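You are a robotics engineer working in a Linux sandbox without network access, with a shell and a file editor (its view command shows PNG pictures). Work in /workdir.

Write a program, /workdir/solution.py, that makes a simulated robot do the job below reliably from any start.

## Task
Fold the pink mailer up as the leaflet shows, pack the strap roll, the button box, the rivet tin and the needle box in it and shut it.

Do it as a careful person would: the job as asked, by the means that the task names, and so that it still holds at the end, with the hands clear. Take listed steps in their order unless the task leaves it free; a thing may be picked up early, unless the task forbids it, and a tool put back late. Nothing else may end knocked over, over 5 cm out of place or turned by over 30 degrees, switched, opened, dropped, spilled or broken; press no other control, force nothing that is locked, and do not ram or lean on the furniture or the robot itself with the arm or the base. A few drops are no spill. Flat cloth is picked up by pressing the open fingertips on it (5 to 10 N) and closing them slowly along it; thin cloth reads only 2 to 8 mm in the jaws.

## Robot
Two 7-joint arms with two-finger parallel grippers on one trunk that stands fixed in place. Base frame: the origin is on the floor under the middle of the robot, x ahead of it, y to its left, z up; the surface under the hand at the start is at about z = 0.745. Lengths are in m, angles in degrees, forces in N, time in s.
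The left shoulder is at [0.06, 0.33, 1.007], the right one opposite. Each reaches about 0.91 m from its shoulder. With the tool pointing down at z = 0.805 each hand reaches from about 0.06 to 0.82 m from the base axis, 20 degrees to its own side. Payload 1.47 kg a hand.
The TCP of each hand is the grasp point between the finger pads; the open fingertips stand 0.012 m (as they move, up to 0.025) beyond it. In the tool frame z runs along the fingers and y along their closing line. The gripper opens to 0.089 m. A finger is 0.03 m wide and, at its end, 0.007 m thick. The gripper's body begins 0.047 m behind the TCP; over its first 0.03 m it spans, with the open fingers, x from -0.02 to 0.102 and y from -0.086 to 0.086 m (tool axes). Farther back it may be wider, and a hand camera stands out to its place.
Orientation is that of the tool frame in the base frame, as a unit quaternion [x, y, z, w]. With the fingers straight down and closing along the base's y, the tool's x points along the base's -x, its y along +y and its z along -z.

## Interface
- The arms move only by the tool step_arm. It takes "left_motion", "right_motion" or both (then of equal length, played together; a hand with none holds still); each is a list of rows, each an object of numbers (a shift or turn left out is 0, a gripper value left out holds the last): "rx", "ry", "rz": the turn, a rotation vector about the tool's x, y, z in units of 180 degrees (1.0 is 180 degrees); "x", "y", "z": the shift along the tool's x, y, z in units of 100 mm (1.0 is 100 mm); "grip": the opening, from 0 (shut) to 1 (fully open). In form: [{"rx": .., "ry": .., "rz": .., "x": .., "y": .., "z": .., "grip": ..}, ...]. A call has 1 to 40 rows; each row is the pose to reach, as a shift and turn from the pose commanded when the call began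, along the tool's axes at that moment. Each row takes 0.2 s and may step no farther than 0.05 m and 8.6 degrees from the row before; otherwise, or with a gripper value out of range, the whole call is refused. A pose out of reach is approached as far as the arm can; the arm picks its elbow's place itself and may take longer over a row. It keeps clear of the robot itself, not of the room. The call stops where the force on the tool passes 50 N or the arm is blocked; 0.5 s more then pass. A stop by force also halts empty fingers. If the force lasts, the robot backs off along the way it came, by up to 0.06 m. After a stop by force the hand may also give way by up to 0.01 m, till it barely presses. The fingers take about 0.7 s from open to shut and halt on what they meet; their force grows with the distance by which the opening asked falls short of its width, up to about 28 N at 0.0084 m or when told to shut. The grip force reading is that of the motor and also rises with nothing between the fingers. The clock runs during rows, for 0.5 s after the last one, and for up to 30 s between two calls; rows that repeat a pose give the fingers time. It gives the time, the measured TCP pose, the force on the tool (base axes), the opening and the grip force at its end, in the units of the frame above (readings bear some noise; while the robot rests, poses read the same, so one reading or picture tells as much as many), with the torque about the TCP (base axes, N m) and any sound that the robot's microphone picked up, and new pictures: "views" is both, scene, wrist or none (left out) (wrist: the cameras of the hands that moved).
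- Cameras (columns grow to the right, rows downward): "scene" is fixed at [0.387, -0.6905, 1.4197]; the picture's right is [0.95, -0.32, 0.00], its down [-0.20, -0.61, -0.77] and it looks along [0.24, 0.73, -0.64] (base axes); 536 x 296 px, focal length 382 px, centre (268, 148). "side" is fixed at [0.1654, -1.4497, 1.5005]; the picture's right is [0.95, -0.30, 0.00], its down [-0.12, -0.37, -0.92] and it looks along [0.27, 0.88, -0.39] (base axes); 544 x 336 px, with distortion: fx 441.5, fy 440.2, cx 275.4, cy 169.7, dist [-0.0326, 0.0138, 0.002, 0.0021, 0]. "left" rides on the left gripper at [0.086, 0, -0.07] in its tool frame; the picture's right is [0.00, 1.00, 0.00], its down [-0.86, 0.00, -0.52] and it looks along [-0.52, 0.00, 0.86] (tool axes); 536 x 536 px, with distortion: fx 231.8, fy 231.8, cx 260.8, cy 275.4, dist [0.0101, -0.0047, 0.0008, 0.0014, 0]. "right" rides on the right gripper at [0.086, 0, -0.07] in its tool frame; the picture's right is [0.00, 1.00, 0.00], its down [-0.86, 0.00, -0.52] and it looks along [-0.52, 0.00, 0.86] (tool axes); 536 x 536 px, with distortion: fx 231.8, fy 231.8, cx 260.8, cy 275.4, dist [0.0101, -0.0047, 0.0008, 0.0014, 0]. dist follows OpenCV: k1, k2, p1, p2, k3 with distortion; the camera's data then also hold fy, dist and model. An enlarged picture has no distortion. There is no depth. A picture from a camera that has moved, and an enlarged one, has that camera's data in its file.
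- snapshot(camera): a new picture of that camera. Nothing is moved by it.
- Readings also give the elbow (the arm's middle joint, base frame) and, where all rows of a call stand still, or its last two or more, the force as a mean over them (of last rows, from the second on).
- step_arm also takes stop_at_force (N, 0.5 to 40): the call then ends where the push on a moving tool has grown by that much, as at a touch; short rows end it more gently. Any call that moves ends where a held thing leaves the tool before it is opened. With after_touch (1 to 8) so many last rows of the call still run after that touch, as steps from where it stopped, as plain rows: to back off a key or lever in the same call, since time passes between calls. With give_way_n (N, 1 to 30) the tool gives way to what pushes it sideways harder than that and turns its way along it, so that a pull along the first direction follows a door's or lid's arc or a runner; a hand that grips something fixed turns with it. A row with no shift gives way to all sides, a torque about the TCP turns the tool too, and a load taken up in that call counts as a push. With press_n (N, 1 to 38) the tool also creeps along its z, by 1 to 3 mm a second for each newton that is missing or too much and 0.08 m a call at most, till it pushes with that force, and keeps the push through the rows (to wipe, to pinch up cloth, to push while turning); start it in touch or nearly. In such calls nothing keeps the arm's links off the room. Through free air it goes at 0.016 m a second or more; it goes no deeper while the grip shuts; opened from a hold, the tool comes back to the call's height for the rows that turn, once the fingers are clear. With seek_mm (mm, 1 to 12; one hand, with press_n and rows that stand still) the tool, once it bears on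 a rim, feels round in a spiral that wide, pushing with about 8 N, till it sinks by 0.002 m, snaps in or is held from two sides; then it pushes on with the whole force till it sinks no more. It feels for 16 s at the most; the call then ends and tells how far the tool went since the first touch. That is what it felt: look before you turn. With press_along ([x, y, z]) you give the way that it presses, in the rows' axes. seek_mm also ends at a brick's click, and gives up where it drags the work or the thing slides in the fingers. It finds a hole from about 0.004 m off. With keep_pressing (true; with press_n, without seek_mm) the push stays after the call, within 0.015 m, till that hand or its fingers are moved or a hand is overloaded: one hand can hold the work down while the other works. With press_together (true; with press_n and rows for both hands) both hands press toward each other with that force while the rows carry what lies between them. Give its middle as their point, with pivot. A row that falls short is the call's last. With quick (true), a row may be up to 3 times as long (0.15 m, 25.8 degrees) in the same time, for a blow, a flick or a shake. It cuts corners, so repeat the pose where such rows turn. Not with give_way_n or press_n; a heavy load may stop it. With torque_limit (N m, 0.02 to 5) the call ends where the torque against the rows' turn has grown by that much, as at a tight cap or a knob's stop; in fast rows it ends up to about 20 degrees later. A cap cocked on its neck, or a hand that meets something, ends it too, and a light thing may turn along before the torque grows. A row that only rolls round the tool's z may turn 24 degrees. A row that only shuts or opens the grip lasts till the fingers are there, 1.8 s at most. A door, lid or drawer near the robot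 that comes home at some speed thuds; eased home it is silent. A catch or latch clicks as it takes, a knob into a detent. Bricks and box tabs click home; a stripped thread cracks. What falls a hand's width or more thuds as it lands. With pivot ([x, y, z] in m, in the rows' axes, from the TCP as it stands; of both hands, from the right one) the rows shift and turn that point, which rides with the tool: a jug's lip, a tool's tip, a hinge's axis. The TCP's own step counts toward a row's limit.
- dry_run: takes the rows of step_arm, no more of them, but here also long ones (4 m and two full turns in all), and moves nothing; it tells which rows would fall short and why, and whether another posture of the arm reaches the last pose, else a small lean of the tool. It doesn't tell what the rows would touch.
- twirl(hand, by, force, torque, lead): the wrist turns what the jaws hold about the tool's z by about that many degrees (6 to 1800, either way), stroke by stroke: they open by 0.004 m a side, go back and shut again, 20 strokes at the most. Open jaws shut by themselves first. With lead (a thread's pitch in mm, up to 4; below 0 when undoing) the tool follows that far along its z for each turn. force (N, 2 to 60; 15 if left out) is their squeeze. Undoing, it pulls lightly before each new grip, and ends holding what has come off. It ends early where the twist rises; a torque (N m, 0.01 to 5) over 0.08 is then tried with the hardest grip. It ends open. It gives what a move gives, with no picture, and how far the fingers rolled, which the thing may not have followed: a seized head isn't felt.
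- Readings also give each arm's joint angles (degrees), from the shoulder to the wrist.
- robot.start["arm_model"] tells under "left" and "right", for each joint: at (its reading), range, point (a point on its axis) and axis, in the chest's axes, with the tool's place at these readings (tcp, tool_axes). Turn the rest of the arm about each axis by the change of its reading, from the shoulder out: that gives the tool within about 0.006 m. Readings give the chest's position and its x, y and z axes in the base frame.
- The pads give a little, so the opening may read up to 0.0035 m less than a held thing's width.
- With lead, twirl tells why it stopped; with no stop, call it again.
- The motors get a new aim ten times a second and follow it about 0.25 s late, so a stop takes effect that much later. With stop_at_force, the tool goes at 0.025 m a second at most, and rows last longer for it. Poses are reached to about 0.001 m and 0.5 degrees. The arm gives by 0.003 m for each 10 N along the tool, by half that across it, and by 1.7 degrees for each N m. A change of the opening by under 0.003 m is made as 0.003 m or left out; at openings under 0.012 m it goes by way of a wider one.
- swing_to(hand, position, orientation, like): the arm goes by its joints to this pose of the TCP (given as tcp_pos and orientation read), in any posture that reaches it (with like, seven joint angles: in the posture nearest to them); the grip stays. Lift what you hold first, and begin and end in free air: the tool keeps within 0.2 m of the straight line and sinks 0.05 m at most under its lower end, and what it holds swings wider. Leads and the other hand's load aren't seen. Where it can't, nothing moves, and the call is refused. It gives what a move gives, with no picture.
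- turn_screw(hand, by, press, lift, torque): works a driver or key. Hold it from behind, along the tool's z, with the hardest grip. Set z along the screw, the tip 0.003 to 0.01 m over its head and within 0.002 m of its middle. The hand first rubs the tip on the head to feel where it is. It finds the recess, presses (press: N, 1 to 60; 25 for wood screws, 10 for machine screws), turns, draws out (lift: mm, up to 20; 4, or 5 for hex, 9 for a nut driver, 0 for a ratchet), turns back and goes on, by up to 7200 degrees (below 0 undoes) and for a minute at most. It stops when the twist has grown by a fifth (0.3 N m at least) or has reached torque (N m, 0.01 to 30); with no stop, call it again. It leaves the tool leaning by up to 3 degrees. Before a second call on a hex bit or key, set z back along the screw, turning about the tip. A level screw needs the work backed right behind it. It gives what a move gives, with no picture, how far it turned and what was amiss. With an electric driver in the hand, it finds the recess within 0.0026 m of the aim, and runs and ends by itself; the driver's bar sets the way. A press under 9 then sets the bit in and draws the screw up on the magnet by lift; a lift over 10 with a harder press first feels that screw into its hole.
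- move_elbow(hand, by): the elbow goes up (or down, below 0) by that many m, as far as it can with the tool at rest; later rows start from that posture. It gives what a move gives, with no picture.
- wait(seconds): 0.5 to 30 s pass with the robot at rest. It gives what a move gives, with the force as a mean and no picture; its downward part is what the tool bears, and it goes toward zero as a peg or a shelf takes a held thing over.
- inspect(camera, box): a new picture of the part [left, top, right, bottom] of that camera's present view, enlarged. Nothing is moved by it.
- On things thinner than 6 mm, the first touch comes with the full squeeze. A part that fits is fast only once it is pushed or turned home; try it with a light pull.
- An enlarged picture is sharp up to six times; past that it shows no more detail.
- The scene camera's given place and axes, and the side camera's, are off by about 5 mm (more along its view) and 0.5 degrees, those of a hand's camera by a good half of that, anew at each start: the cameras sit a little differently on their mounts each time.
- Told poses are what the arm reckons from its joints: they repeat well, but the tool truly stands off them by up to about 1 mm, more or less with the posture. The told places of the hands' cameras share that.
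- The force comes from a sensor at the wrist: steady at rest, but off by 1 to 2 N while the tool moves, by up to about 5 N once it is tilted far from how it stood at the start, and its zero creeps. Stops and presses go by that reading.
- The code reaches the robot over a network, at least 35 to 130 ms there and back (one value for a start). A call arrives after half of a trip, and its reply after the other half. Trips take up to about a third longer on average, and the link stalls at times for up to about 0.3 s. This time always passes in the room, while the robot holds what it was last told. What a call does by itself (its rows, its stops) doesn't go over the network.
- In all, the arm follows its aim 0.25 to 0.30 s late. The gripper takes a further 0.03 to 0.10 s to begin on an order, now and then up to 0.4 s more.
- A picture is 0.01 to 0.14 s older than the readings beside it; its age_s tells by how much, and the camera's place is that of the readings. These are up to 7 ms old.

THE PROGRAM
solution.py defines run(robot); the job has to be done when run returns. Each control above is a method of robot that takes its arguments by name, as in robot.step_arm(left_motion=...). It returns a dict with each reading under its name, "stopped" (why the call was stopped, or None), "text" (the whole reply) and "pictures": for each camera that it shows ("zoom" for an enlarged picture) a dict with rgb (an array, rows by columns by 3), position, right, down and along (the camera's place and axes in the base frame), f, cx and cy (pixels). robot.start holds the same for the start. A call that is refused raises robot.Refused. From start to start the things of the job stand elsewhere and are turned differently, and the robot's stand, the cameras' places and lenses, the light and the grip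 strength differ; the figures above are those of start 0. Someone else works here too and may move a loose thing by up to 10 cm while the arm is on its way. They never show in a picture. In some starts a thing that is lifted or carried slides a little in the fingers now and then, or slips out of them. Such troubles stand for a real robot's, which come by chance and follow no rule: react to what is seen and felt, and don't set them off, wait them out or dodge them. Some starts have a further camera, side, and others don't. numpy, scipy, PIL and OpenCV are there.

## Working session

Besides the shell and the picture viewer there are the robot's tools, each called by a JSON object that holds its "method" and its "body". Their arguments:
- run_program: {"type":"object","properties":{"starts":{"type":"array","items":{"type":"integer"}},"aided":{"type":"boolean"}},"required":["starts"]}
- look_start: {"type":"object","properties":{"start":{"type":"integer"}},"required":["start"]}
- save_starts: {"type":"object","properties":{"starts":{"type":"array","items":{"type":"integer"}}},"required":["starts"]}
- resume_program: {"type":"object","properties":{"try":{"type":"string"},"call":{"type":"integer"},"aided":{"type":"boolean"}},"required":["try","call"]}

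Start 0 reads:
time: 0.0
left_tcp_pos: [0.4199, 0.1927, 1.0314]
left_orientation: [0.0, 1.0, 0.0, -0.001]
left_contact_force: [0.0, 0.0, 0.0]
left_torque: [0.0, 0.0, 0.0]
left_width: 0.0888
left_grasp_force: 0.0
left_joint angles: [71.8, -25.7, -42.3, 123.9, -17.4, 76.4, -143.3]
left_elbow: [0.0649, 0.4282, 1.2879]
right_tcp_pos: [0.4421, -0.138, 1.0578]
right_orientation: [0.0, 1.0, 0.0, 0.0]
right_contact_force: [0.0, 0.0, 0.0]
right_torque: [0.0, 0.0, 0.0]
right_width: 0.0888
right_grasp_force: 0.2
right_joint angles: [83.4, -16.7, -49.5, 112.6, -12.8, 78.7, -142.3]
right_elbow: [0.094, -0.3861, 1.297]
chest position: [0.0001, -0.0001, 1.0071]
chest axes: [[1.0, 0.0004, 0.0], [-0.0004, 1.0, 0.0], [0.0, 0.0, 1.0]]
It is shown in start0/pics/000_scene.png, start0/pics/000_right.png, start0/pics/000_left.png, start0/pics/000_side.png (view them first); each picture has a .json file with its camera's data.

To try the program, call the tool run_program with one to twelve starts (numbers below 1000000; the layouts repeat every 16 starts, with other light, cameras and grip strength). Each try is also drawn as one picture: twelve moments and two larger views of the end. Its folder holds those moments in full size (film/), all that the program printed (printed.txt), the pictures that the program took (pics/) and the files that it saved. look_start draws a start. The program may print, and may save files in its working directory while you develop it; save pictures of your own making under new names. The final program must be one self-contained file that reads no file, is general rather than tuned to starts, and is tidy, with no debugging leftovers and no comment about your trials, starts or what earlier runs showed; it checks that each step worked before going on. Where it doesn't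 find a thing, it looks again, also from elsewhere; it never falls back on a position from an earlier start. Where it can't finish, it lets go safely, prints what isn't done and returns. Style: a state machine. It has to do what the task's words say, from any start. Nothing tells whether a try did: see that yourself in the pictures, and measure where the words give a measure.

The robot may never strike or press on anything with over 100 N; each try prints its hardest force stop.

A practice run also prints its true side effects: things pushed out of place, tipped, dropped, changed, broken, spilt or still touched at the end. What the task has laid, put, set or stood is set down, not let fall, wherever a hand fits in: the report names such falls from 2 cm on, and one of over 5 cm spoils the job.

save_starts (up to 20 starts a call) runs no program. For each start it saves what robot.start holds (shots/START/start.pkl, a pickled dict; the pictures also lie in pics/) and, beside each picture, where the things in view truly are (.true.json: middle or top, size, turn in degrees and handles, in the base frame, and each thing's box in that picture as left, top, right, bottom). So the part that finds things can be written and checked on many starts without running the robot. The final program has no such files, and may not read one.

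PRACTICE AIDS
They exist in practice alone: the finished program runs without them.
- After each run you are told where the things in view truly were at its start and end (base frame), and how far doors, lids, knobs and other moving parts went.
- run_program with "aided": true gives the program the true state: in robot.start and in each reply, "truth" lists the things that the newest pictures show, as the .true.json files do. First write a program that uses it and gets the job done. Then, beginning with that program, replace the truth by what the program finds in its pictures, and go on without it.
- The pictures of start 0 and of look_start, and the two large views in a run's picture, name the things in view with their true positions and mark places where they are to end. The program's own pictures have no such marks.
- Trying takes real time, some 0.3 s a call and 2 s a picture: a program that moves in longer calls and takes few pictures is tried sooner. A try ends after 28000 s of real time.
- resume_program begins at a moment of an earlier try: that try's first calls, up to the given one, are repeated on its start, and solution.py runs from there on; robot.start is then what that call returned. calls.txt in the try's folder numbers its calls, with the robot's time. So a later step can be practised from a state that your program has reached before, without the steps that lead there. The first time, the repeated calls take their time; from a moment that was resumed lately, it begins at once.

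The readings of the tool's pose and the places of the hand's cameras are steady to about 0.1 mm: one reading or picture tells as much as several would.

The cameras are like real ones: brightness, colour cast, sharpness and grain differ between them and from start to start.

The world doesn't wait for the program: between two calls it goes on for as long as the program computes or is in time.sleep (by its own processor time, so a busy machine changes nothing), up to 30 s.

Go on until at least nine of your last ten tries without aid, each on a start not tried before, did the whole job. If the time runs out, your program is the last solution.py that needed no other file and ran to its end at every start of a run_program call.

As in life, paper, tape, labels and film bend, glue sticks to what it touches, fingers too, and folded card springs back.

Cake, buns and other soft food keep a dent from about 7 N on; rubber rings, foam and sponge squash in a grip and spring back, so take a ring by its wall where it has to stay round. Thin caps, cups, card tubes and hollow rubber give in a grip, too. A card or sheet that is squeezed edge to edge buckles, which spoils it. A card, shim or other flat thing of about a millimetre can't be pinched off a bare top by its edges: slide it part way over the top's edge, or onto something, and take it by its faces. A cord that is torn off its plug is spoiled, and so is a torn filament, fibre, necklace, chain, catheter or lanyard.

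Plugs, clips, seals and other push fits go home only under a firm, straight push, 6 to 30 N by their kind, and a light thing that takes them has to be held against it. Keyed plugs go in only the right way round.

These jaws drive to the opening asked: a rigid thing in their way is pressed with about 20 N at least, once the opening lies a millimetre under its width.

```bash
cd /workdir; ls -laR . | head -100; nproc; free -g; python3 -c "import cv2, scipy, numpy; print(cv2.__version__, scipy.__version__, numpy.__version__)"
```

```text
.:
total 16
drwxr-xr-x  4 agent agent 4096 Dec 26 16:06 .
drwxr-xr-x 22 root  root  4096 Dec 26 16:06 ..
drwxr-xr-x  2 agent agent 4096 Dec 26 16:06 pics
drwxr-xr-x  3 agent agent 4096 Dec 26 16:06 start0

./pics:
total 8
drwxr-xr-x 2 agent agent 4096 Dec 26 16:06 .
drwxr-xr-x 4 agent agent 4096 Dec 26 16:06 ..

./start0:
total 12
drwxr-xr-x 3 agent agent 4096 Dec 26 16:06 .
drwxr-xr-x 4 agent agent 4096 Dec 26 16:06 ..
drwxr-xr-x 2 agent agent 4096 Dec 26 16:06 pics

./start0/pics:
total 1356
drwxr-xr-x 2 agent agent   4096 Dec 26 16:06 .
drwxr-xr-x 3 agent agent   4096 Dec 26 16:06 ..
-rw-r--r-- 1 agent agent    275 Jan  1  1970 000_left.json
-rw-r--r-- 1 agent agent 389402 Jan  1  1970 000_left.png
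-rw-r--r-- 1 agent agent    275 Jan  1  1970 000_right.json
-rw-r--r-- 1 agent agent 446191 Jan  1  1970 000_right.png
-rw-r--r-- 1 agent agent    198 Jan  1  1970 000_scene.json
-rw-r--r-- 1 agent agent 246487 Jan  1  1970 000_scene.png
-rw-r--r-- 1 agent agent    276 Jan  1  1970 000_side.json
-rw-r--r-- 1 agent agent 270821 Jan  1  1970 000_side.png
2
               total        used        free      shared  buff/cache   available
Mem:               3           0           3           0           0           3
Swap:              0           0           0
4.12.0 1.16.1 2.3.5
```

View /workdir/start0/pics/000_scene.png

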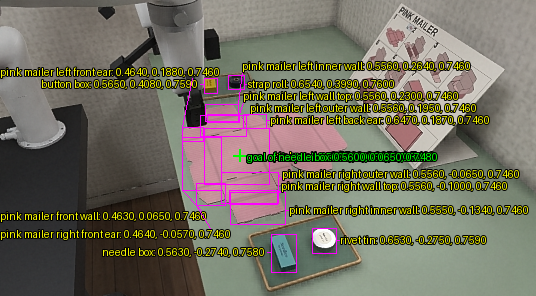

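View /workdir/start0/pics/000_right.png

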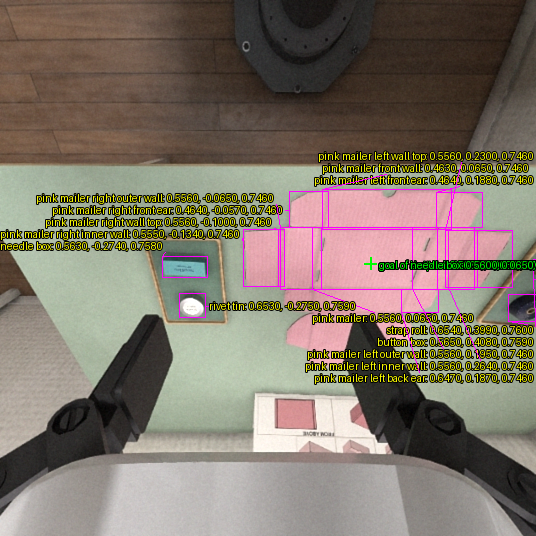

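View /workdir/start0/pics/000_left.png

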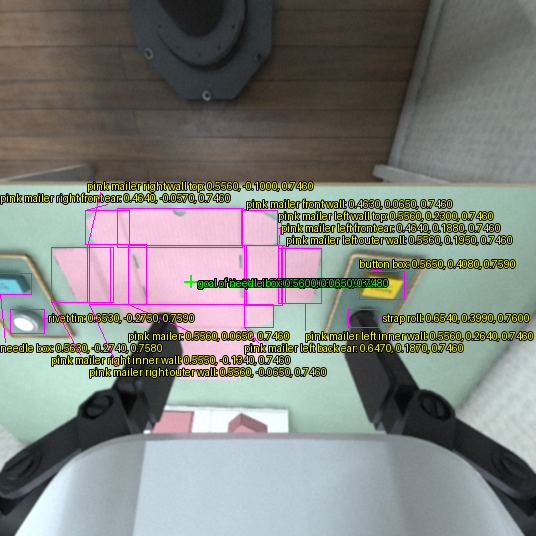

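View /workdir/start0/pics/000_side.png

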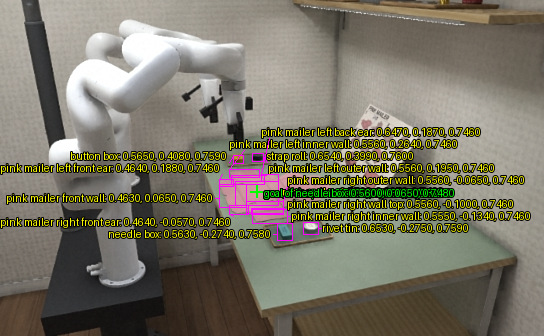

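{"method": "save_starts", "body": {"starts": [0,1,2,3,4,5,6,7,8,9,10,11,12,13,14,15]}}

```text
shots/0: start.pkl, pics/000_scene.true.json, pics/000_right.true.json, pics/000_left.true.json, pics/000_side.true.json
shots/1: start.pkl, pics/000_scene.true.json, pics/000_right.true.json, pics/000_left.true.json, pics/000_side.true.json
shots/2: start.pkl, pics/000_scene.true.json, pics/000_right.true.json, pics/000_left.true.json, pics/000_side.true.json
shots/3: start.pkl, pics/000_scene.true.json, pics/000_right.true.json, pics/000_left.true.json, pics/000_side.true.json
shots/4: start.pkl, pics/000_scene.true.json, pics/000_right.true.json, pics/000_left.true.json, pics/000_side.true.json
shots/5: start.pkl, pics/000_scene.true.json, pics/000_right.true.json, pics/000_left.true.json, pics/000_side.true.json
shots/6: start.pkl, pics/000_scene.true.json, pics/000_right.true.json, pics/000_left.true.json, pics/000_side.true.json
shots/7: start.pkl, pics/000_scene.true.json, pics/000_right.true.json, pics/000_left.true.json, pics/000_side.true.json
shots/8: start.pkl, pics/000_scene.true.json, pics/000_right.true.json, pics/000_left.true.json, pics/000_side.true.json
shots/9: start.pkl, pics/000_scene.true.json, pics/000_right.true.json, pics/000_left.true.json, pics/000_side.true.json
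shots/10: start.pkl, pics/000_scene.true.json, pics/000_right.true.json, pics/000_left.true.json, pics/000_side.true.json
shots/11: start.pkl, pics/000_scene.true.json, pics/000_right.true.json, pics/000_left.true.json, pics/000_side.true.json
shots/12: start.pkl, pics/000_scene.true.json, pics/000_right.true.json, pics/000_left.true.json, pics/000_side.true.json
shots/13: start.pkl, pics/000_scene.true.json, pics/000_right.true.json, pics/000_left.true.json, pics/000_side.true.json
shots/14: start.pkl, pics/000_scene.true.json, pics/000_right.true.json, pics/000_left.true.json, pics/000_side.true.json
shots/15: start.pkl, pics/000_scene.true.json, pics/000_right.true.json, pics/000_left.true.json, pics/000_side.true.json
```

```bash
cd /workdir; cat start0/pics/*.json; ls -R shots | head -40; cat shots/0/pics/*scene*.true.json
```

```text
{"position": [0.3341, 0.1925, 1.1005], "right": [-0.0002, 1.0, -0.0003], "down": [0.8567, 0.0004, 0.5159], "along": [0.5159, -0.0001, -0.8567], "f": 231.8, "cx": 260.8, "cy": 275.4, "fy": 231.8, "dist": [0.0101, -0.0047, 0.0008, 0.0014, 0], "model": "radial", "age_s": 0.053}{"position": [0.3559, -0.137, 1.1283], "right": [-0.0003, 1.0, -0.0008], "down": [0.8555, 0.0007, 0.5178], "along": [0.5178, -0.0005, -0.8555], "f": 231.8, "cx": 260.8, "cy": 275.4, "fy": 231.8, "dist": [0.0101, -0.0047, 0.0008, 0.0014, 0], "model": "radial", "age_s": 0.025}{"position": [0.387, -0.6905, 1.4197], "right": [0.9482, -0.3178, 0.0], "down": [-0.2042, -0.6092, -0.7663], "along": [0.2435, 0.7266, -0.6425], "f": 382.5, "cx": 268.0, "cy": 148.0, "age_s": 0.059}{"position": [0.1654, -1.4497, 1.5005], "right": [0.9546, -0.2979, 0.0], "down": [-0.1157, -0.3707, -0.9215], "along": [0.2746, 0.8797, -0.3883], "f": 441.5, "cx": 275.4, "cy": 169.7, "fy": 440.2, "dist":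 [-0.0326, 0.0138, 0.002, 0.0021, 0], "model": "radial", "age_s": 0.102}shots:
0
1
10
11
12
13
14
15
2
3
4
5
6
7
8
9

shots/0:
pics
start.pkl

shots/0/pics:
000_left.json
000_left.png
000_left.true.json
000_right.json
000_right.png
000_right.true.json
000_scene.json
000_scene.png
000_scene.true.json
000_side.json
000_side.png
000_side.true.json

shots/1:
pics
start.pkl

{"time_s": 0.0, "things": [{"name": "pink mailer", "centre": [0.556, 0.065, 0.746], "size": [0.196, 0.123, 0.003], "yaw": -90.0, "tilt": 0, "foot_top_z": [0.745, 0.748], "box": [204, 128, 269, 184]}, {"name": "strap roll", "centre": [0.654, 0.399, 0.76], "size": [0.052, 0.052, 0.02], "yaw": -93.0, "tilt": 0, "foot_top_z": [0.75, 0.77], "box": [228, 75, 244, 89]}, {"name": "pink mailer inside", "top": [0.56, 0.065, 0.748], "size": [0.152, 0.096], "yaw": -90.0}, {"name": "button box", "centre": [0.565, 0.408, 0.759], "size": [0.06, 0.04, 0.018], "yaw": -99.0, "tilt": 0, "foot_top_z": [0.75, 0.768], "box": [204, 78, 217, 93]}, {"name": "rivet tin", "centre": [0.653, -0.275, 0.759], "size": [0.05, 0.05, 0.018], "yaw": -88.0, "tilt": 0, "foot_top_z": [0.75, 0.768], "box": [312, 228, 336, 253]}, {"name": "needle box", "centre": [0.563, -0.274, 0.758], "size": [0.075, 0.03, 0.017], "yaw": -93.0, "tilt": 0, "foot_top_z": [0.75, 0.767], "box": [271, 234, 296, 272]}, {"name": "pink mailer left front ear", "centre": [0.464, 0.188, 0.746], "handles": [[0.468, 0.21, 0.746]], "moves": "turns", "axis": [1.0, 0.0, 0.0], "pivot": [0.462, 0.16, 0.746], "now": -0.0, "shut_open": [90.0, 0.0], "box": [182, 127, 203, 141]}, {"name": "pink mailer front wall", "centre": [0.463, 0.065, 0.746], "moves": "turns", "axis": [0.0, 1.0, 0.0], "pivot": [0.494, 0.065, 0.746], "now": 0.0, "shut_open": [90.0, 0.0], "box": [182, 137, 221, 190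]}, {"name": "pink mailer left outer wall", "centre": [0.556, 0.195, 0.746], "moves": "turns", "axis": [1.0, 0.0, 0.0], "pivot": [0.556, 0.163, 0.746], "now": 0.0, "shut_open": [90.0, 0.0], "box": [200, 115, 246, 136]}, {"name": "pink mailer left wall top", "centre": [0.556, 0.23, 0.746], "moves": "turns", "axis": [1.0, 0.0, 0.0], "pivot": [0.556, 0.226, 0.746], "now": 0.0, "shut_open": [90.0, 0.0], "box": [207, 114, 239, 122]}, {"name": "pink mailer right front ear", "centre": [0.464, -0.057, 0.746], "handles": [[0.468, -0.079, 0.746]], "moves": "turns", "axis": [-1.0, 0.0, 0.0], "pivot": [0.462, -0.03, 0.746], "now": -0.0, "shut_open": [90.0, 0.0], "box": [196, 183, 225, 205]}, {"name": "pink mailer left inner wall", "centre": [0.556, 0.264, 0.746], "handles": [[0.556, 0.288, 0.746]], "moves": "turns", "axis": [1.0, 0.0, 0.0], "pivot": [0.556, 0.233, 0.746], "now": 0.0, "shut_open": [90.0, 0.0], "box": [205, 104, 238, 121]}, {"name": "pink mailer right inner wall", "centre": [0.555, -0.134, 0.746], "handles": [[0.555, -0.157, 0.746]], "moves": "turns", "axis": [-1.0, 0.0, 0.0], "pivot": [0.556, -0.103, 0.746], "now": 0.0, "shut_open": [90.0, 0.0], "box": [230, 192, 285, 224]}, {"name": "pink mailer right wall top", "centre": [0.556, -0.1, 0.746], "moves": "turns", "axis": [-1.0, 0.0, 0.0], "pivot": [0.556, -0.096, 0.746], "now": 0.0, "shut_open": [90.0, 0.0], "box": [229, 190, 277, 204]}, {"name": "pink mailer right outer wall", "centre": [0.556, -0.065, 0.746], "moves": "turns", "axis": [-1.0, 0.0, 0.0], "pivot": [0.556, -0.033, 0.746], "now": 0.0, "shut_open": [90.0, 0.0], "box": [221, 172, 278, 203]}, {"name": "pink mailer left back ear", "centre": [0.647, 0.187, 0.746], "handles": [[0.643, 0.209, 0.746]], "moves": "turns", "axis": [1.0, 0.0, 0.0], "pivot": [0.649,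 0.16, 0.746], "now": 0.0, "shut_open": [90.0, 0.0], "box": [243, 114, 266, 128]}]}
```

```bash
cd /workdir; cat > /tmp/a.py <<'E'
import json,glob,pickle
for s in range(16):
    th={}
    for f in sorted(glob.glob(f'shots/{s}/pics/*.true.json')):
        for t in json.load(open(f))['things']: th[t['name']]=t
    d=pickle.load(open(f'shots/{s}/start.pkl','rb'))
    print('==',s, list(d['pictures']), d['left_tcp_pos'], d['right_tcp_pos'], d['chest position'])
    for n,t in th.items():
        if s==0 or 'moves' not in t:
            t=dict(t); t.pop('box',None); t.pop('name')
            if s==0: print(n,t)
            else: print('  ',n,t.get('centre',t.get('top')),t['size'],t['yaw'])
    if s==0:
        for k,v in d.items():
            if k!='pictures': print(k,v)
E
python3 /tmp/a.py
```

```text
== 0 ['scene', 'right', 'left', 'side'] [0.4199, 0.1927, 1.0314] [0.4421, -0.138, 1.0578] [0.0001, -0.0001, 1.0071]
pink mailer {'centre': [0.556, 0.065, 0.746], 'size': [0.196, 0.123, 0.003], 'yaw': -90.0, 'tilt': 0, 'foot_top_z': [0.745, 0.748]}
strap roll {'centre': [0.654, 0.399, 0.76], 'size': [0.052, 0.052, 0.02], 'yaw': -93.0, 'tilt': 0, 'foot_top_z': [0.75, 0.77]}
pink mailer inside {'top': [0.56, 0.065, 0.748], 'size': [0.152, 0.096], 'yaw': -90.0}
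button box {'centre': [0.565, 0.408, 0.759], 'size': [0.06, 0.04, 0.018], 'yaw': -99.0, 'tilt': 0, 'foot_top_z': [0.75, 0.768]}
rivet tin {'centre': [0.653, -0.275, 0.759], 'size': [0.05, 0.05, 0.018], 'yaw': -88.0, 'tilt': 0, 'foot_top_z': [0.75, 0.768]}
needle box {'centre': [0.563, -0.274, 0.758], 'size': [0.075, 0.03, 0.017], 'yaw': -93.0, 'tilt': 0, 'foot_top_z': [0.75, 0.767]}
pink mailer left front ear {'centre': [0.464, 0.188, 0.746], 'handles': [[0.468, 0.21, 0.746]], 'moves': 'turns', 'axis': [1.0, 0.0, 0.0], 'pivot': [0.462, 0.16, 0.746], 'now': -0.0, 'shut_open': [90.0, 0.0]}
pink mailer front wall {'centre': [0.463, 0.065, 0.746], 'moves': 'turns', 'axis': [0.0, 1.0, 0.0], 'pivot': [0.494, 0.065, 0.746], 'now': 0.0, 'shut_open': [90.0, 0.0]}
pink mailer left outer wall {'centre': [0.556, 0.195, 0.746], 'moves': 'turns', 'axis': [1.0, 0.0, 0.0], 'pivot': [0.556, 0.163, 0.746], 'now': 0.0, 'shut_open': [90.0, 0.0]}
pink mailer left wall top {'centre': [0.556, 0.23, 0.746], 'moves': 'turns', 'axis': [1.0, 0.0, 0.0], 'pivot': [0.556, 0.226, 0.746], 'now': 0.0, 'shut_open': [90.0, 0.0]}
pink mailer right front ear {'centre': [0.464, -0.057, 0.746], 'handles': [[0.468, -0.079, 0.746]], 'moves': 'turns', 'axis': [-1.0, 0.0, 0.0], 'pivot': [0.462, -0.03, 0.746], 'now': -0.0, 'shut_open': [90.0, 0.0]}
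pink mailer left inner wall {'centre': [0.556, 0.264, 0.746], 'handles': [[0.556, 0.288, 0.746]], 'moves': 'turns', 'axis': [1.0, 0.0, 0.0], 'pivot': [0.556, 0.233, 0.746], 'now': 0.0, 'shut_open': [90.0, 0.0]}
pink mailer right inner wall {'centre': [0.555, -0.134, 0.746], 'handles': [[0.555, -0.157, 0.746]], 'moves': 'turns', 'axis': [-1.0, 0.0, 0.0], 'pivot': [0.556, -0.103, 0.746], 'now': 0.0, 'shut_open': [90.0, 0.0]}
pink mailer right wall top {'centre': [0.556, -0.1, 0.746], 'moves': 'turns', 'axis': [-1.0, 0.0, 0.0], 'pivot': [0.556, -0.096, 0.746], 'now': 0.0, 'shut_open': [90.0, 0.0]}
pink mailer right outer wall {'centre': [0.556, -0.065, 0.746], 'moves': 'turns', 'axis': [-1.0, 0.0, 0.0], 'pivot': [0.556, -0.033, 0.746], 'now': 0.0, 'shut_open': [90.0, 0.0]}
pink mailer left back ear {'centre': [0.647, 0.187, 0.746], 'handles': [[0.643, 0.209, 0.746]], 'moves': 'turns', 'axis': [1.0, 0.0, 0.0], 'pivot': [0.649, 0.16, 0.746], 'now': 0.0, 'shut_open': [90.0, 0.0]}
stopped None
text time: 0.0
left_tcp_pos: [0.4199, 0.1927, 1.0314]
left_orientation: [0.0, 1.0, 0.0, -0.001]
left_contact_force: [0.0, 0.0, 0.0]
left_torque: [0.0, 0.0, 0.0]
left_width: 0.0888
left_grasp_force: 0.0
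left_joint angles: [71.8, -25.7, -42.3, 123.9, -17.4, 76.4, -143.3]
left_elbow: [0.0649, 0.4282, 1.2879]
right_tcp_pos: [0.4421, -0.138, 1.0578]
right_orientation: [0.0, 1.0, 0.0, 0.0]
right_contact_force: [0.0, 0.0, 0.0]
right_torque: [0.0, 0.0, 0.0]
right_width: 0.0888
right_grasp_force: 0.2
right_joint angles: [83.4, -16.7, -49.5, 112.6, -12.8, 78.7, -142.3]
right_elbow: [0.094, -0.3861, 1.297]
chest position: [0.0001, -0.0001, 1.0071]
chest axes: [[1.0, 0.0004, 0.0], [-0.0004, 1.0, 0.0], [0.0, 0.0, 1.0]]
time 0.0
left_tcp_pos [0.4199, 0.1927, 1.0314]
left_orientation [0.0, 1.0, 0.0, -0.001]
left_contact_force [0.0, 0.0, 0.0]
left_torque [0.0, 0.0, 0.0]
left_width 0.0888
left_grasp_force 0.0
left_joint angles [71.8, -25.7, -42.3, 123.9, -17.4, 76.4, -143.3]
left_elbow [0.0649, 0.4282, 1.2879]
right_tcp_pos [0.4421, -0.138, 1.0578]
right_orientation [0.0, 1.0, 0.0, 0.0]
right_contact_force [0.0, 0.0, 0.0]
right_torque [0.0, 0.0, 0.0]
right_width 0.0888
right_grasp_force 0.2
right_joint angles [83.4, -16.7, -49.5, 112.6, -12.8, 78.7, -142.3]
right_elbow [0.094, -0.3861, 1.297]
chest position [0.0001, -0.0001, 1.0071]
chest axes [[1.0, 0.0004, 0.0], [-0.0004, 1.0, 0.0], [0.0, 0.0, 1.0]]
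arm_model {'left': {'at': [71.76, -25.66, -42.3, 123.94, -17.4, 76.39, -143.34], 'range': [[-175.0, 175.0], [-116.0, 118.0], [-175.0, 175.0], [-3.0, 181.0], [-175.0, 175.0], [-95.0, 178.0], [-175.0, 175.0]], 'point': [[0.06, 0.33, 0.0], [0.06, 0.33, 0.0], [0.0203, 0.4505, 0.2641], [0.0648, 0.4283, 0.2809], [0.3596, 0.2378, 0.2713], [0.3596, 0.2378, 0.2713], [0.4204, 0.1925, 0.1742]], 'axis': [[0.0, 0.0, -1.0], [0.9498, 0.313, 0.0], [0.1355, -0.4112, -0.9014], [0.5125, 0.8077, -0.2914], [-0.7791, 0.5801, 0.2376], [0.5971, 0.8022, -0.0009], [0.0024, -0.0006, 1.0]], 'slides': [False, False, False, False, False, False, False], 'tcp': [0.42, 0.1926, 0.0244], 'tool_axes': [[-1.0, 0.0, 0.0024], [0.0, 1.0, 0.0006], [-0.0024, 0.0006, -1.0]]}, 'right': {'at': [83.4, -16.67, -49.47, 112.56, -12.84, 78.74, -142.3], 'range': [[-175.0, 175.0], [-116.0, 118.0], [-175.0, 175.0], [-3.0, 181.0], [-175.0, 175.0], [-95.0, 178.0], [-175.0, 175.0]], 'point': [[0.06, -0.33, 0.0], [0.06, -0.33, 0.0], [0.0503, -0.4135, 0.2807], [0.0937, -0.3856, 0.2905], [0.3817, -0.1848, 0.2976], [0.3817, -0.1848, 0.2976], [0.4418, -0.1383, 0.2006]], 'axis': [[0.0, 0.0, 1.0], [-0.9934, 0.1149, 0.0], [-0.033, -0.2849, 0.958], [-0.5619, 0.798, 0.218], [0.7759, 0.5998, -0.1955], [-0.6116, 0.7912, 0.0], [-0.0002, -0.0001, -1.0]], 'slides': [False, False, False, False, False, False, False], 'tcp': [0.4418, -0.1383, 0.0508], 'tool_axes': [[-1.0, 0.0, 0.0002], [0.0, 1.0, -0.0001], [-0.0002, -0.0001, -1.0]]}}
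== 1 ['scene', 'right', 'left', 'side'] [0.4143, 0.2061, 1.0718] [0.4515, -0.188, 0.9916] [0.0002, -0.0001, 1.0071]
   pink mailer [0.422, 0.03, 0.746] [0.196, 0.123, 0.003] -85.0
   strap roll [0.502, 0.355, 0.76] [0.052, 0.052, 0.02] -93.0
   pink mailer inside [0.426, 0.03, 0.748] [0.152, 0.096] -85.0
   button box [0.412, 0.365, 0.759] [0.06, 0.04, 0.018] -99.0
   rivet tin [0.503, -0.32, 0.759] [0.05, 0.05, 0.018] -67.0
   needle box [0.418, -0.35, 0.758] [0.075, 0.03, 0.017] -73.0
   notions tray [0.461, -0.335, 0.75] [0.135, 0.2, 0.011] -70.0
== 2 ['scene', 'right', 'left', 'side'] [0.4598, 0.2719, 1.0236] [0.4311, -0.1684, 0.9994] [0.0, -0.0, 1.007]
   pink mailer [0.436, 0.052, 0.746] [0.196, 0.123, 0.003] -107.0
   strap roll [0.542, 0.392, 0.76] [0.052, 0.052, 0.02] -82.0
   pink mailer inside [0.44, 0.051, 0.748] [0.152, 0.096] -107.0
   button box [0.452, 0.384, 0.759] [0.06, 0.04, 0.018] -88.0
   rivet tin [0.551, -0.307, 0.759] [0.05, 0.05, 0.018] -69.0
   needle box [0.466, -0.335, 0.758] [0.075, 0.03, 0.017] -75.0
   trim tray [0.497, 0.388, 0.75] [0.135, 0.2, 0.011] -85.0
== 3 ['scene', 'right', 'left', 'side'] [0.4346, 0.1614, 1.0222] [0.3788, -0.2662, 1.0875] [-0.0001, 0.0, 1.007]
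   pink mailer [0.449, -0.065, 0.746] [0.196, 0.123, 0.003] -57.0
   strap roll [0.55, 0.288, 0.76] [0.052, 0.052, 0.02] -72.0
   pink mailer inside [0.453, -0.063, 0.748] [0.152, 0.096] -57.0
   button box [0.463, 0.264, 0.759] [0.06, 0.04, 0.018] -77.0
   rivet tin [0.552, -0.401, 0.759] [0.05, 0.05, 0.018] -74.0
   needle box [0.464, -0.421, 0.758] [0.075, 0.03, 0.017] -80.0
   trim tray [0.507, 0.276, 0.75] [0.135, 0.2, 0.011] -74.0
== 4 ['scene', 'right', 'left', 'side'] [0.2872, 0.5161, 1.0133] [0.4165, -0.2033, 1.0704] [0.0001, -0.0001, 1.007]
   pink mailer [0.556, -0.031, 0.746] [0.196, 0.123, 0.003] -85.0
   strap roll [0.663, 0.293, 0.76] [0.052, 0.052, 0.02] -91.0
   pink mailer inside [0.56, -0.03, 0.748] [0.152, 0.096] -85.0
   button box [0.573, 0.298, 0.759] [0.06, 0.04, 0.018] -96.0
   rivet tin [0.657, -0.366, 0.759] [0.05, 0.05, 0.018] -65.0
   needle box [0.573, -0.4, 0.758] [0.075, 0.03, 0.017] -71.0
   notions tray [0.615, -0.383, 0.75] [0.135, 0.2, 0.011] -68.0
== 5 ['scene', 'right', 'left', 'side'] [0.345, 0.6115, 1.0338] [0.4369, -0.1522, 0.9979] [-0.0001, 0.0001, 1.0071]
   pink mailer [0.588, 0.014, 0.746] [0.196, 0.123, 0.003] -92.0
   strap roll [0.653, 0.358, 0.76] [0.052, 0.052, 0.02] -108.0
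   pink mailer inside [0.592, 0.014, 0.748] [0.152, 0.096] -92.0
   button box [0.569, 0.39, 0.759] [0.06, 0.04, 0.018] -113.0
   rivet tin [0.634, -0.345, 0.759] [0.05, 0.05, 0.018] -98.0
   needle box [0.546, -0.328, 0.758] [0.075, 0.03, 0.017] -104.0
   notions tray [0.59, -0.337, 0.75] [0.135, 0.2, 0.011] -101.0
== 6 ['scene', 'right', 'left', 'side'] [0.453, 0.0978, 1.0096] [0.4235, -0.2744, 1.027] [0.0001, -0.0003, 1.0071]
   pink mailer [0.579, -0.148, 0.746] [0.196, 0.123, 0.003] -99.0
   strap roll [0.643, 0.185, 0.76] [0.052, 0.052, 0.02] -94.0
   pink mailer inside [0.583, -0.148, 0.748] [0.152, 0.096] -99.0
   button box [0.554, 0.195, 0.759] [0.06, 0.04, 0.018] -100.0
   rivet tin [0.635, -0.505, 0.759] [0.05, 0.05, 0.018] -113.0
   needle box [0.555, -0.466, 0.758] [0.075, 0.03, 0.017] -119.0
   trim tray [0.598, 0.19, 0.75] [0.135, 0.2, 0.011] -97.0
== 7 ['scene', 'right', 'left', 'side'] [0.4294, 0.1734, 1.0025] [0.4204, -0.1949, 1.0713] [-0.0002, 0.0, 1.0069]
   pink mailer [0.524, -0.024, 0.746] [0.196, 0.123, 0.003] -80.0
   strap roll [0.604, 0.308, 0.76] [0.052, 0.052, 0.02] -96.0
   pink mailer inside [0.528, -0.024, 0.748] [0.152, 0.096] -80.0
   button box [0.515, 0.322, 0.759] [0.06, 0.04, 0.018] -102.0
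   rivet tin [0.606, -0.345, 0.759] [0.05, 0.05, 0.018] -84.0
   needle box [0.516, -0.351, 0.758] [0.075, 0.03, 0.017] -89.0
   trim tray [0.56, 0.315, 0.75] [0.135, 0.2, 0.011] -99.0
== 8 ['scene', 'right', 'left', 'side'] [0.3673, 0.1361, 1.0837] [0.4404, -0.2533, 1.0768] [0.0001, -0.0, 1.0071]
   pink mailer [0.445, -0.045, 0.746] [0.196, 0.123, 0.003] -104.0
   strap roll [0.545, 0.335, 0.76] [0.052, 0.052, 0.02] -70.0
   pink mailer inside [0.449, -0.046, 0.748] [0.152, 0.096] -104.0
   button box [0.459, 0.308, 0.759] [0.06, 0.04, 0.018] -75.0
   rivet tin [0.562, -0.34, 0.759] [0.05, 0.05, 0.018] -78.0
   needle box [0.474, -0.355, 0.758] [0.075, 0.03, 0.017] -83.0
   notions tray [0.518, -0.348, 0.75] [0.135, 0.2, 0.011] -80.0
== 9 ['scene', 'right', 'left', 'side'] [0.4521, 0.2035, 1.0413] [0.4216, -0.1918, 1.0509] [-0.0001, -0.0001, 1.0069]
   pink mailer [0.522, 0.032, 0.746] [0.196, 0.123, 0.003] -119.0
   strap roll [0.614, 0.369, 0.76] [0.052, 0.052, 0.02] -83.0
   pink mailer inside [0.526, 0.03, 0.748] [0.152, 0.096] -119.0
   button box [0.525, 0.363, 0.759] [0.06, 0.04, 0.018] -88.0
   rivet tin [0.596, -0.335, 0.759] [0.05, 0.05, 0.018] -94.0
   needle box [0.507, -0.325, 0.758] [0.075, 0.03, 0.017] -99.0
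== 10 ['scene', 'right', 'left', 'side'] [0.3702, 0.1266, 1.0756] [0.4238, -0.1854, 1.0159] [-0.0, 0.0001, 1.0072]
   pink mailer [0.395, 0.012, 0.746] [0.196, 0.123, 0.003] -97.0
   strap roll [0.51, 0.338, 0.76] [0.052, 0.052, 0.02] -92.0
   pink mailer inside [0.399, 0.011, 0.748] [0.152, 0.096] -97.0
   button box [0.421, 0.345, 0.759] [0.06, 0.04, 0.018] -97.0
   rivet tin [0.495, -0.32, 0.759] [0.05, 0.05, 0.018] -92.0
   needle box [0.406, -0.312, 0.758] [0.075, 0.03, 0.017] -97.0
   notions tray [0.45, -0.316, 0.75] [0.135, 0.2, 0.011] -95.0
== 11 ['scene', 'right', 'left', 'side'] [0.3833, 0.0832, 1.0733] [0.3838, -0.2582, 1.0736] [-0.0, 0.0, 1.007]
   pink mailer [0.476, -0.126, 0.746] [0.196, 0.123, 0.003] -111.0
   strap roll [0.541, 0.231, 0.76] [0.052, 0.052, 0.02] -88.0
   pink mailer inside [0.48, -0.127, 0.748] [0.152, 0.096] -111.0
   button box [0.451, 0.232, 0.759] [0.06, 0.04, 0.018] -93.0
   rivet tin [0.566, -0.48, 0.759] [0.05, 0.05, 0.018] -77.0
   needle box [0.478, -0.497, 0.758] [0.075, 0.03, 0.017] -82.0
== 12 ['scene', 'right', 'left', 'side'] [0.4541, 0.2805, 1.0201] [0.4505, -0.1049, 0.9778] [0.0, -0.0001, 1.0071]
   pink mailer [0.487, 0.047, 0.746] [0.196, 0.123, 0.003] -76.0
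   strap roll [0.541, 0.429, 0.76] [0.052, 0.052, 0.02] -83.0
   pink mailer inside [0.491, 0.048, 0.748] [0.152, 0.096] -76.0
   button box [0.451, 0.422, 0.759] [0.06, 0.04, 0.018] -88.0
   rivet tin [0.551, -0.266, 0.759] [0.05, 0.05, 0.018] -74.0
   needle box [0.463, -0.287, 0.758] [0.075, 0.03, 0.017] -80.0
   notions tray [0.507, -0.277, 0.75] [0.135, 0.2, 0.011] -77.0
== 13 ['scene', 'right', 'left', 'side'] [0.441, 0.1416, 0.988] [0.4608, -0.2585, 0.9982] [-0.0001, 0.0002, 1.0069]
   pink mailer [0.485, -0.081, 0.746] [0.196, 0.123, 0.003] -71.0
   strap roll [0.596, 0.268, 0.76] [0.052, 0.052, 0.02] -99.0
   pink mailer inside [0.489, -0.079, 0.748] [0.152, 0.096] -71.0
   button box [0.508, 0.286, 0.759] [0.06, 0.04, 0.018] -104.0
   rivet tin [0.603, -0.405, 0.759] [0.05, 0.05, 0.018] -77.0
   needle box [0.515, -0.422, 0.758] [0.075, 0.03, 0.017] -82.0
   trim tray [0.552, 0.277, 0.75] [0.135, 0.2, 0.011] -102.0
== 14 ['scene', 'right', 'left', 'side'] [0.429, 0.2869, 1.0054] [0.4407, -0.141, 1.0306] [0.0001, -0.0001, 1.007]
   pink mailer [0.564, 0.084, 0.746] [0.196, 0.123, 0.003] -67.0
   strap roll [0.64, 0.409, 0.76] [0.052, 0.052, 0.02] -82.0
   pink mailer inside [0.567, 0.086, 0.748] [0.152, 0.096] -67.0
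   button box [0.55, 0.4, 0.759] [0.06, 0.04, 0.018] -87.0
   rivet tin [0.636, -0.301, 0.759] [0.05, 0.05, 0.018] -104.0
   needle box [0.549, -0.275, 0.758] [0.075, 0.03, 0.017] -109.0
   trim tray [0.595, 0.405, 0.75] [0.135, 0.2, 0.011] -85.0
== 15 ['scene', 'right', 'left', 'side'] [0.4089, 0.2167, 1.057] [0.3771, -0.1055, 1.0779] [-0.0001, 0.0001, 1.007]
   pink mailer [0.553, 0.03, 0.746] [0.196, 0.123, 0.003] -82.0
   strap roll [0.673, 0.367, 0.76] [0.052, 0.052, 0.02] -111.0
   pink mailer inside [0.557, 0.031, 0.748] [0.152, 0.096] -82.0
   button box [0.591, 0.404, 0.759] [0.06, 0.04, 0.018] -116.0
   rivet tin [0.658, -0.337, 0.759] [0.05, 0.05, 0.018] -89.0
   needle box [0.568, -0.335, 0.758] [0.075, 0.03, 0.017] -94.0
```

```bash
cd /workdir; cat > /tmp/b.py <<'E'
import cv2,numpy as np
ims=[cv2.imread(f'shots/{s}/pics/000_scene.png') for s in range(16)]
print([i.shape for i in ims])
ims=[cv2.resize(i,(536,296)) for i in ims]
cv2.imwrite('/tmp/m.png',np.vstack([np.hstack(ims[i*3:i*3+3]) for i in range(4)]))
E
python3 /tmp/b.py
```

```text
[(296, 536, 3), (296, 536, 3), (296, 536, 3), (296, 536, 3), (296, 536, 3), (296, 536, 3), (296, 536, 3), (296, 536, 3), (296, 536, 3), (296, 536, 3), (296, 536, 3), (296, 536, 3), (296, 536, 3), (296, 536, 3), (296, 536, 3), (296, 536, 3)]
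```

View /tmp/m.png

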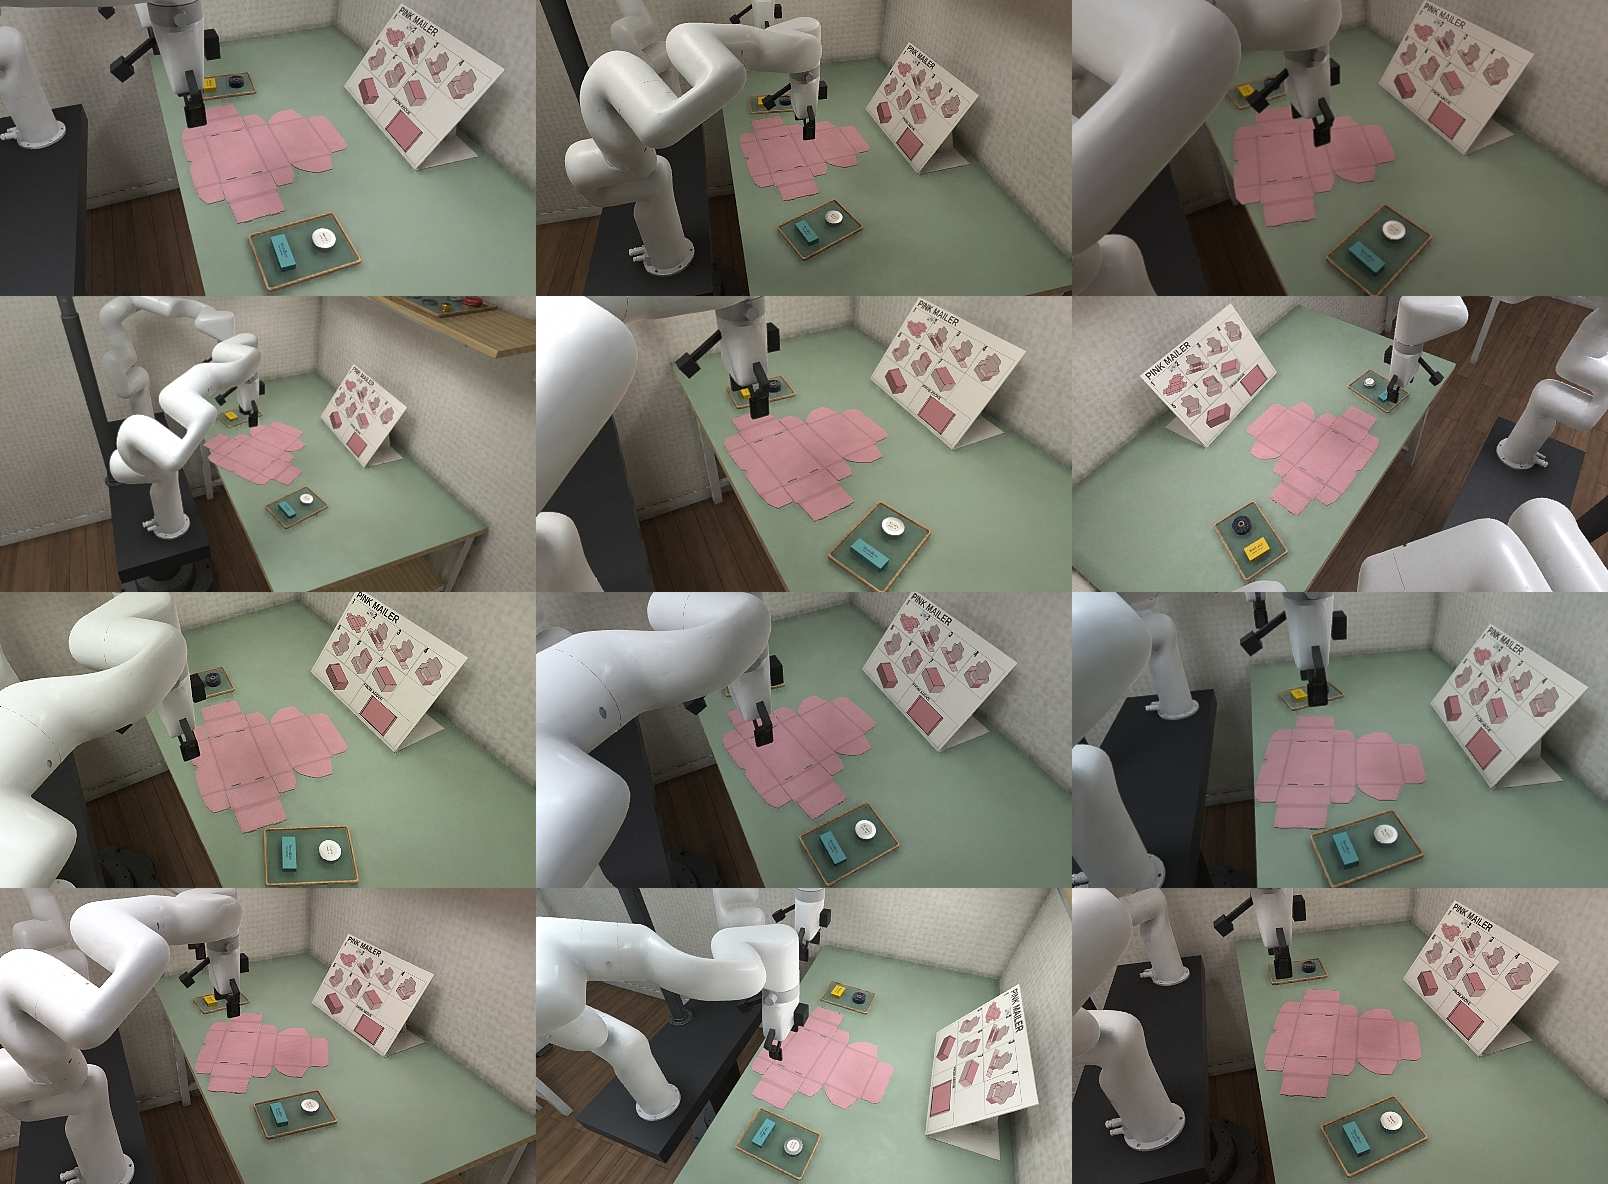

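```bash
mkdir -p /workdir/dev; cd /workdir; cat > dev/base.py <<'E'
import numpy as np, cv2, json, pickle
from scipy.spatial.transform import Rotation as Rot, Slerp

def Rz(a): return Rot.from_euler('z',a,degrees=True).as_matrix()
def Ry(a): return Rot.from_euler('y',a,degrees=True).as_matrix()
def Rx(a): return Rot.from_euler('x',a,degrees=True).as_matrix()
DOWN=np.diag([-1.,1.,-1.])
class Arms:
    def __init__(s,robot):
        s.r=robot; s.last=robot.start
        s.p={h:np.array(robot.start[h+'_tcp_pos'],float) for h in('left','right')}
        s.R={h:Rot.from_quat(robot.start[h+'_orientation']).as_matrix() for h in('left','right')}
    def rows(s,h,poses):
        out=[]
        for p,R,g in poses:
            d=s.R[h].T@(p-s.p[h])*10; v=Rot.from_matrix(s.R[h].T@R).as_rotvec()/np.pi
            r=dict(x=d[0],y=d[1],z=d[2],rx=v[0],ry=v[1],rz=v[2])
            if g is not None:r['grip']=g
            out.append({k:float(x) for k,x in r.items()})
        return out
    def line(s,h,p,R,g=None,step=.04):
        p=np.array(p,float)
        a=np.degrees(Rot.from_matrix(s.R[h].T@R).magnitude())
        n=int(max(1,np.ceil(np.linalg.norm(p-s.p[h])/step),np.ceil(a/8)))
        sl=Slerp([0,1],Rot.from_matrix([s.R[h],R]))
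        return [(s.p[h]+(p-s.p[h])*t,sl(t).as_matrix(),g) for t in np.arange(1,n+1)/n]
    def go(s,h,p,R,g=None,step=.04,**k):
        ps=s.line(h,p,R,g,step)
        for i in range(0,len(ps),40):
            c=ps[i:i+40]
            s.last=s.r.step_arm(**{h+'_motion':s.rows(h,c)},**k)
            s.p[h],s.R[h]=c[-1][:2]
        return s.last
E
cat dev/base.py > solution.py; cat >> solution.py <<'E'
def run(robot):
    A=Arms(robot)
    print(robot.start['truth'])
    r=A.go('left',[.42,.35,1.1],DOWN)
    r=A.go('right',[.70,.065,1.08],Ry(-20)@DOWN,views='both')
    print(r['text'])
    print(r['truth'])
    robot.inspect(camera='right',box=[130,130,400,400])
    r=A.go('right',[.72,.065,1.0],Ry(-25)@DOWN,views='both')
    print(r['text'])
    robot.inspect(camera='right',box=[130,60,400,330])
    r=A.go('right',[.62,.065,1.1],Ry(25)@DOWN,views='both')
    print(r['text'])
    robot.inspect(camera='right',box=[80,100,440,400])
    r=A.go('right',[.62,.065,1.1],Ry(0)@DOWN,views='both')
    robot.inspect(camera='scene',box=[340,0,510,170])
    r=A.go('right',[.56,.065,.8],Ry(0)@DOWN,views='both')
    robot.inspect(camera='scene',box=[180,20,340,180])
    r=A.go('right',[.56,.065,.8],Ry(0)@DOWN,0,views='both')
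    robot.inspect(camera='scene',box=[180,20,340,180])
    robot.inspect(camera='side',box=[200,100,320,220])
    print(r['text'])
E
```

```text
(no output)
```

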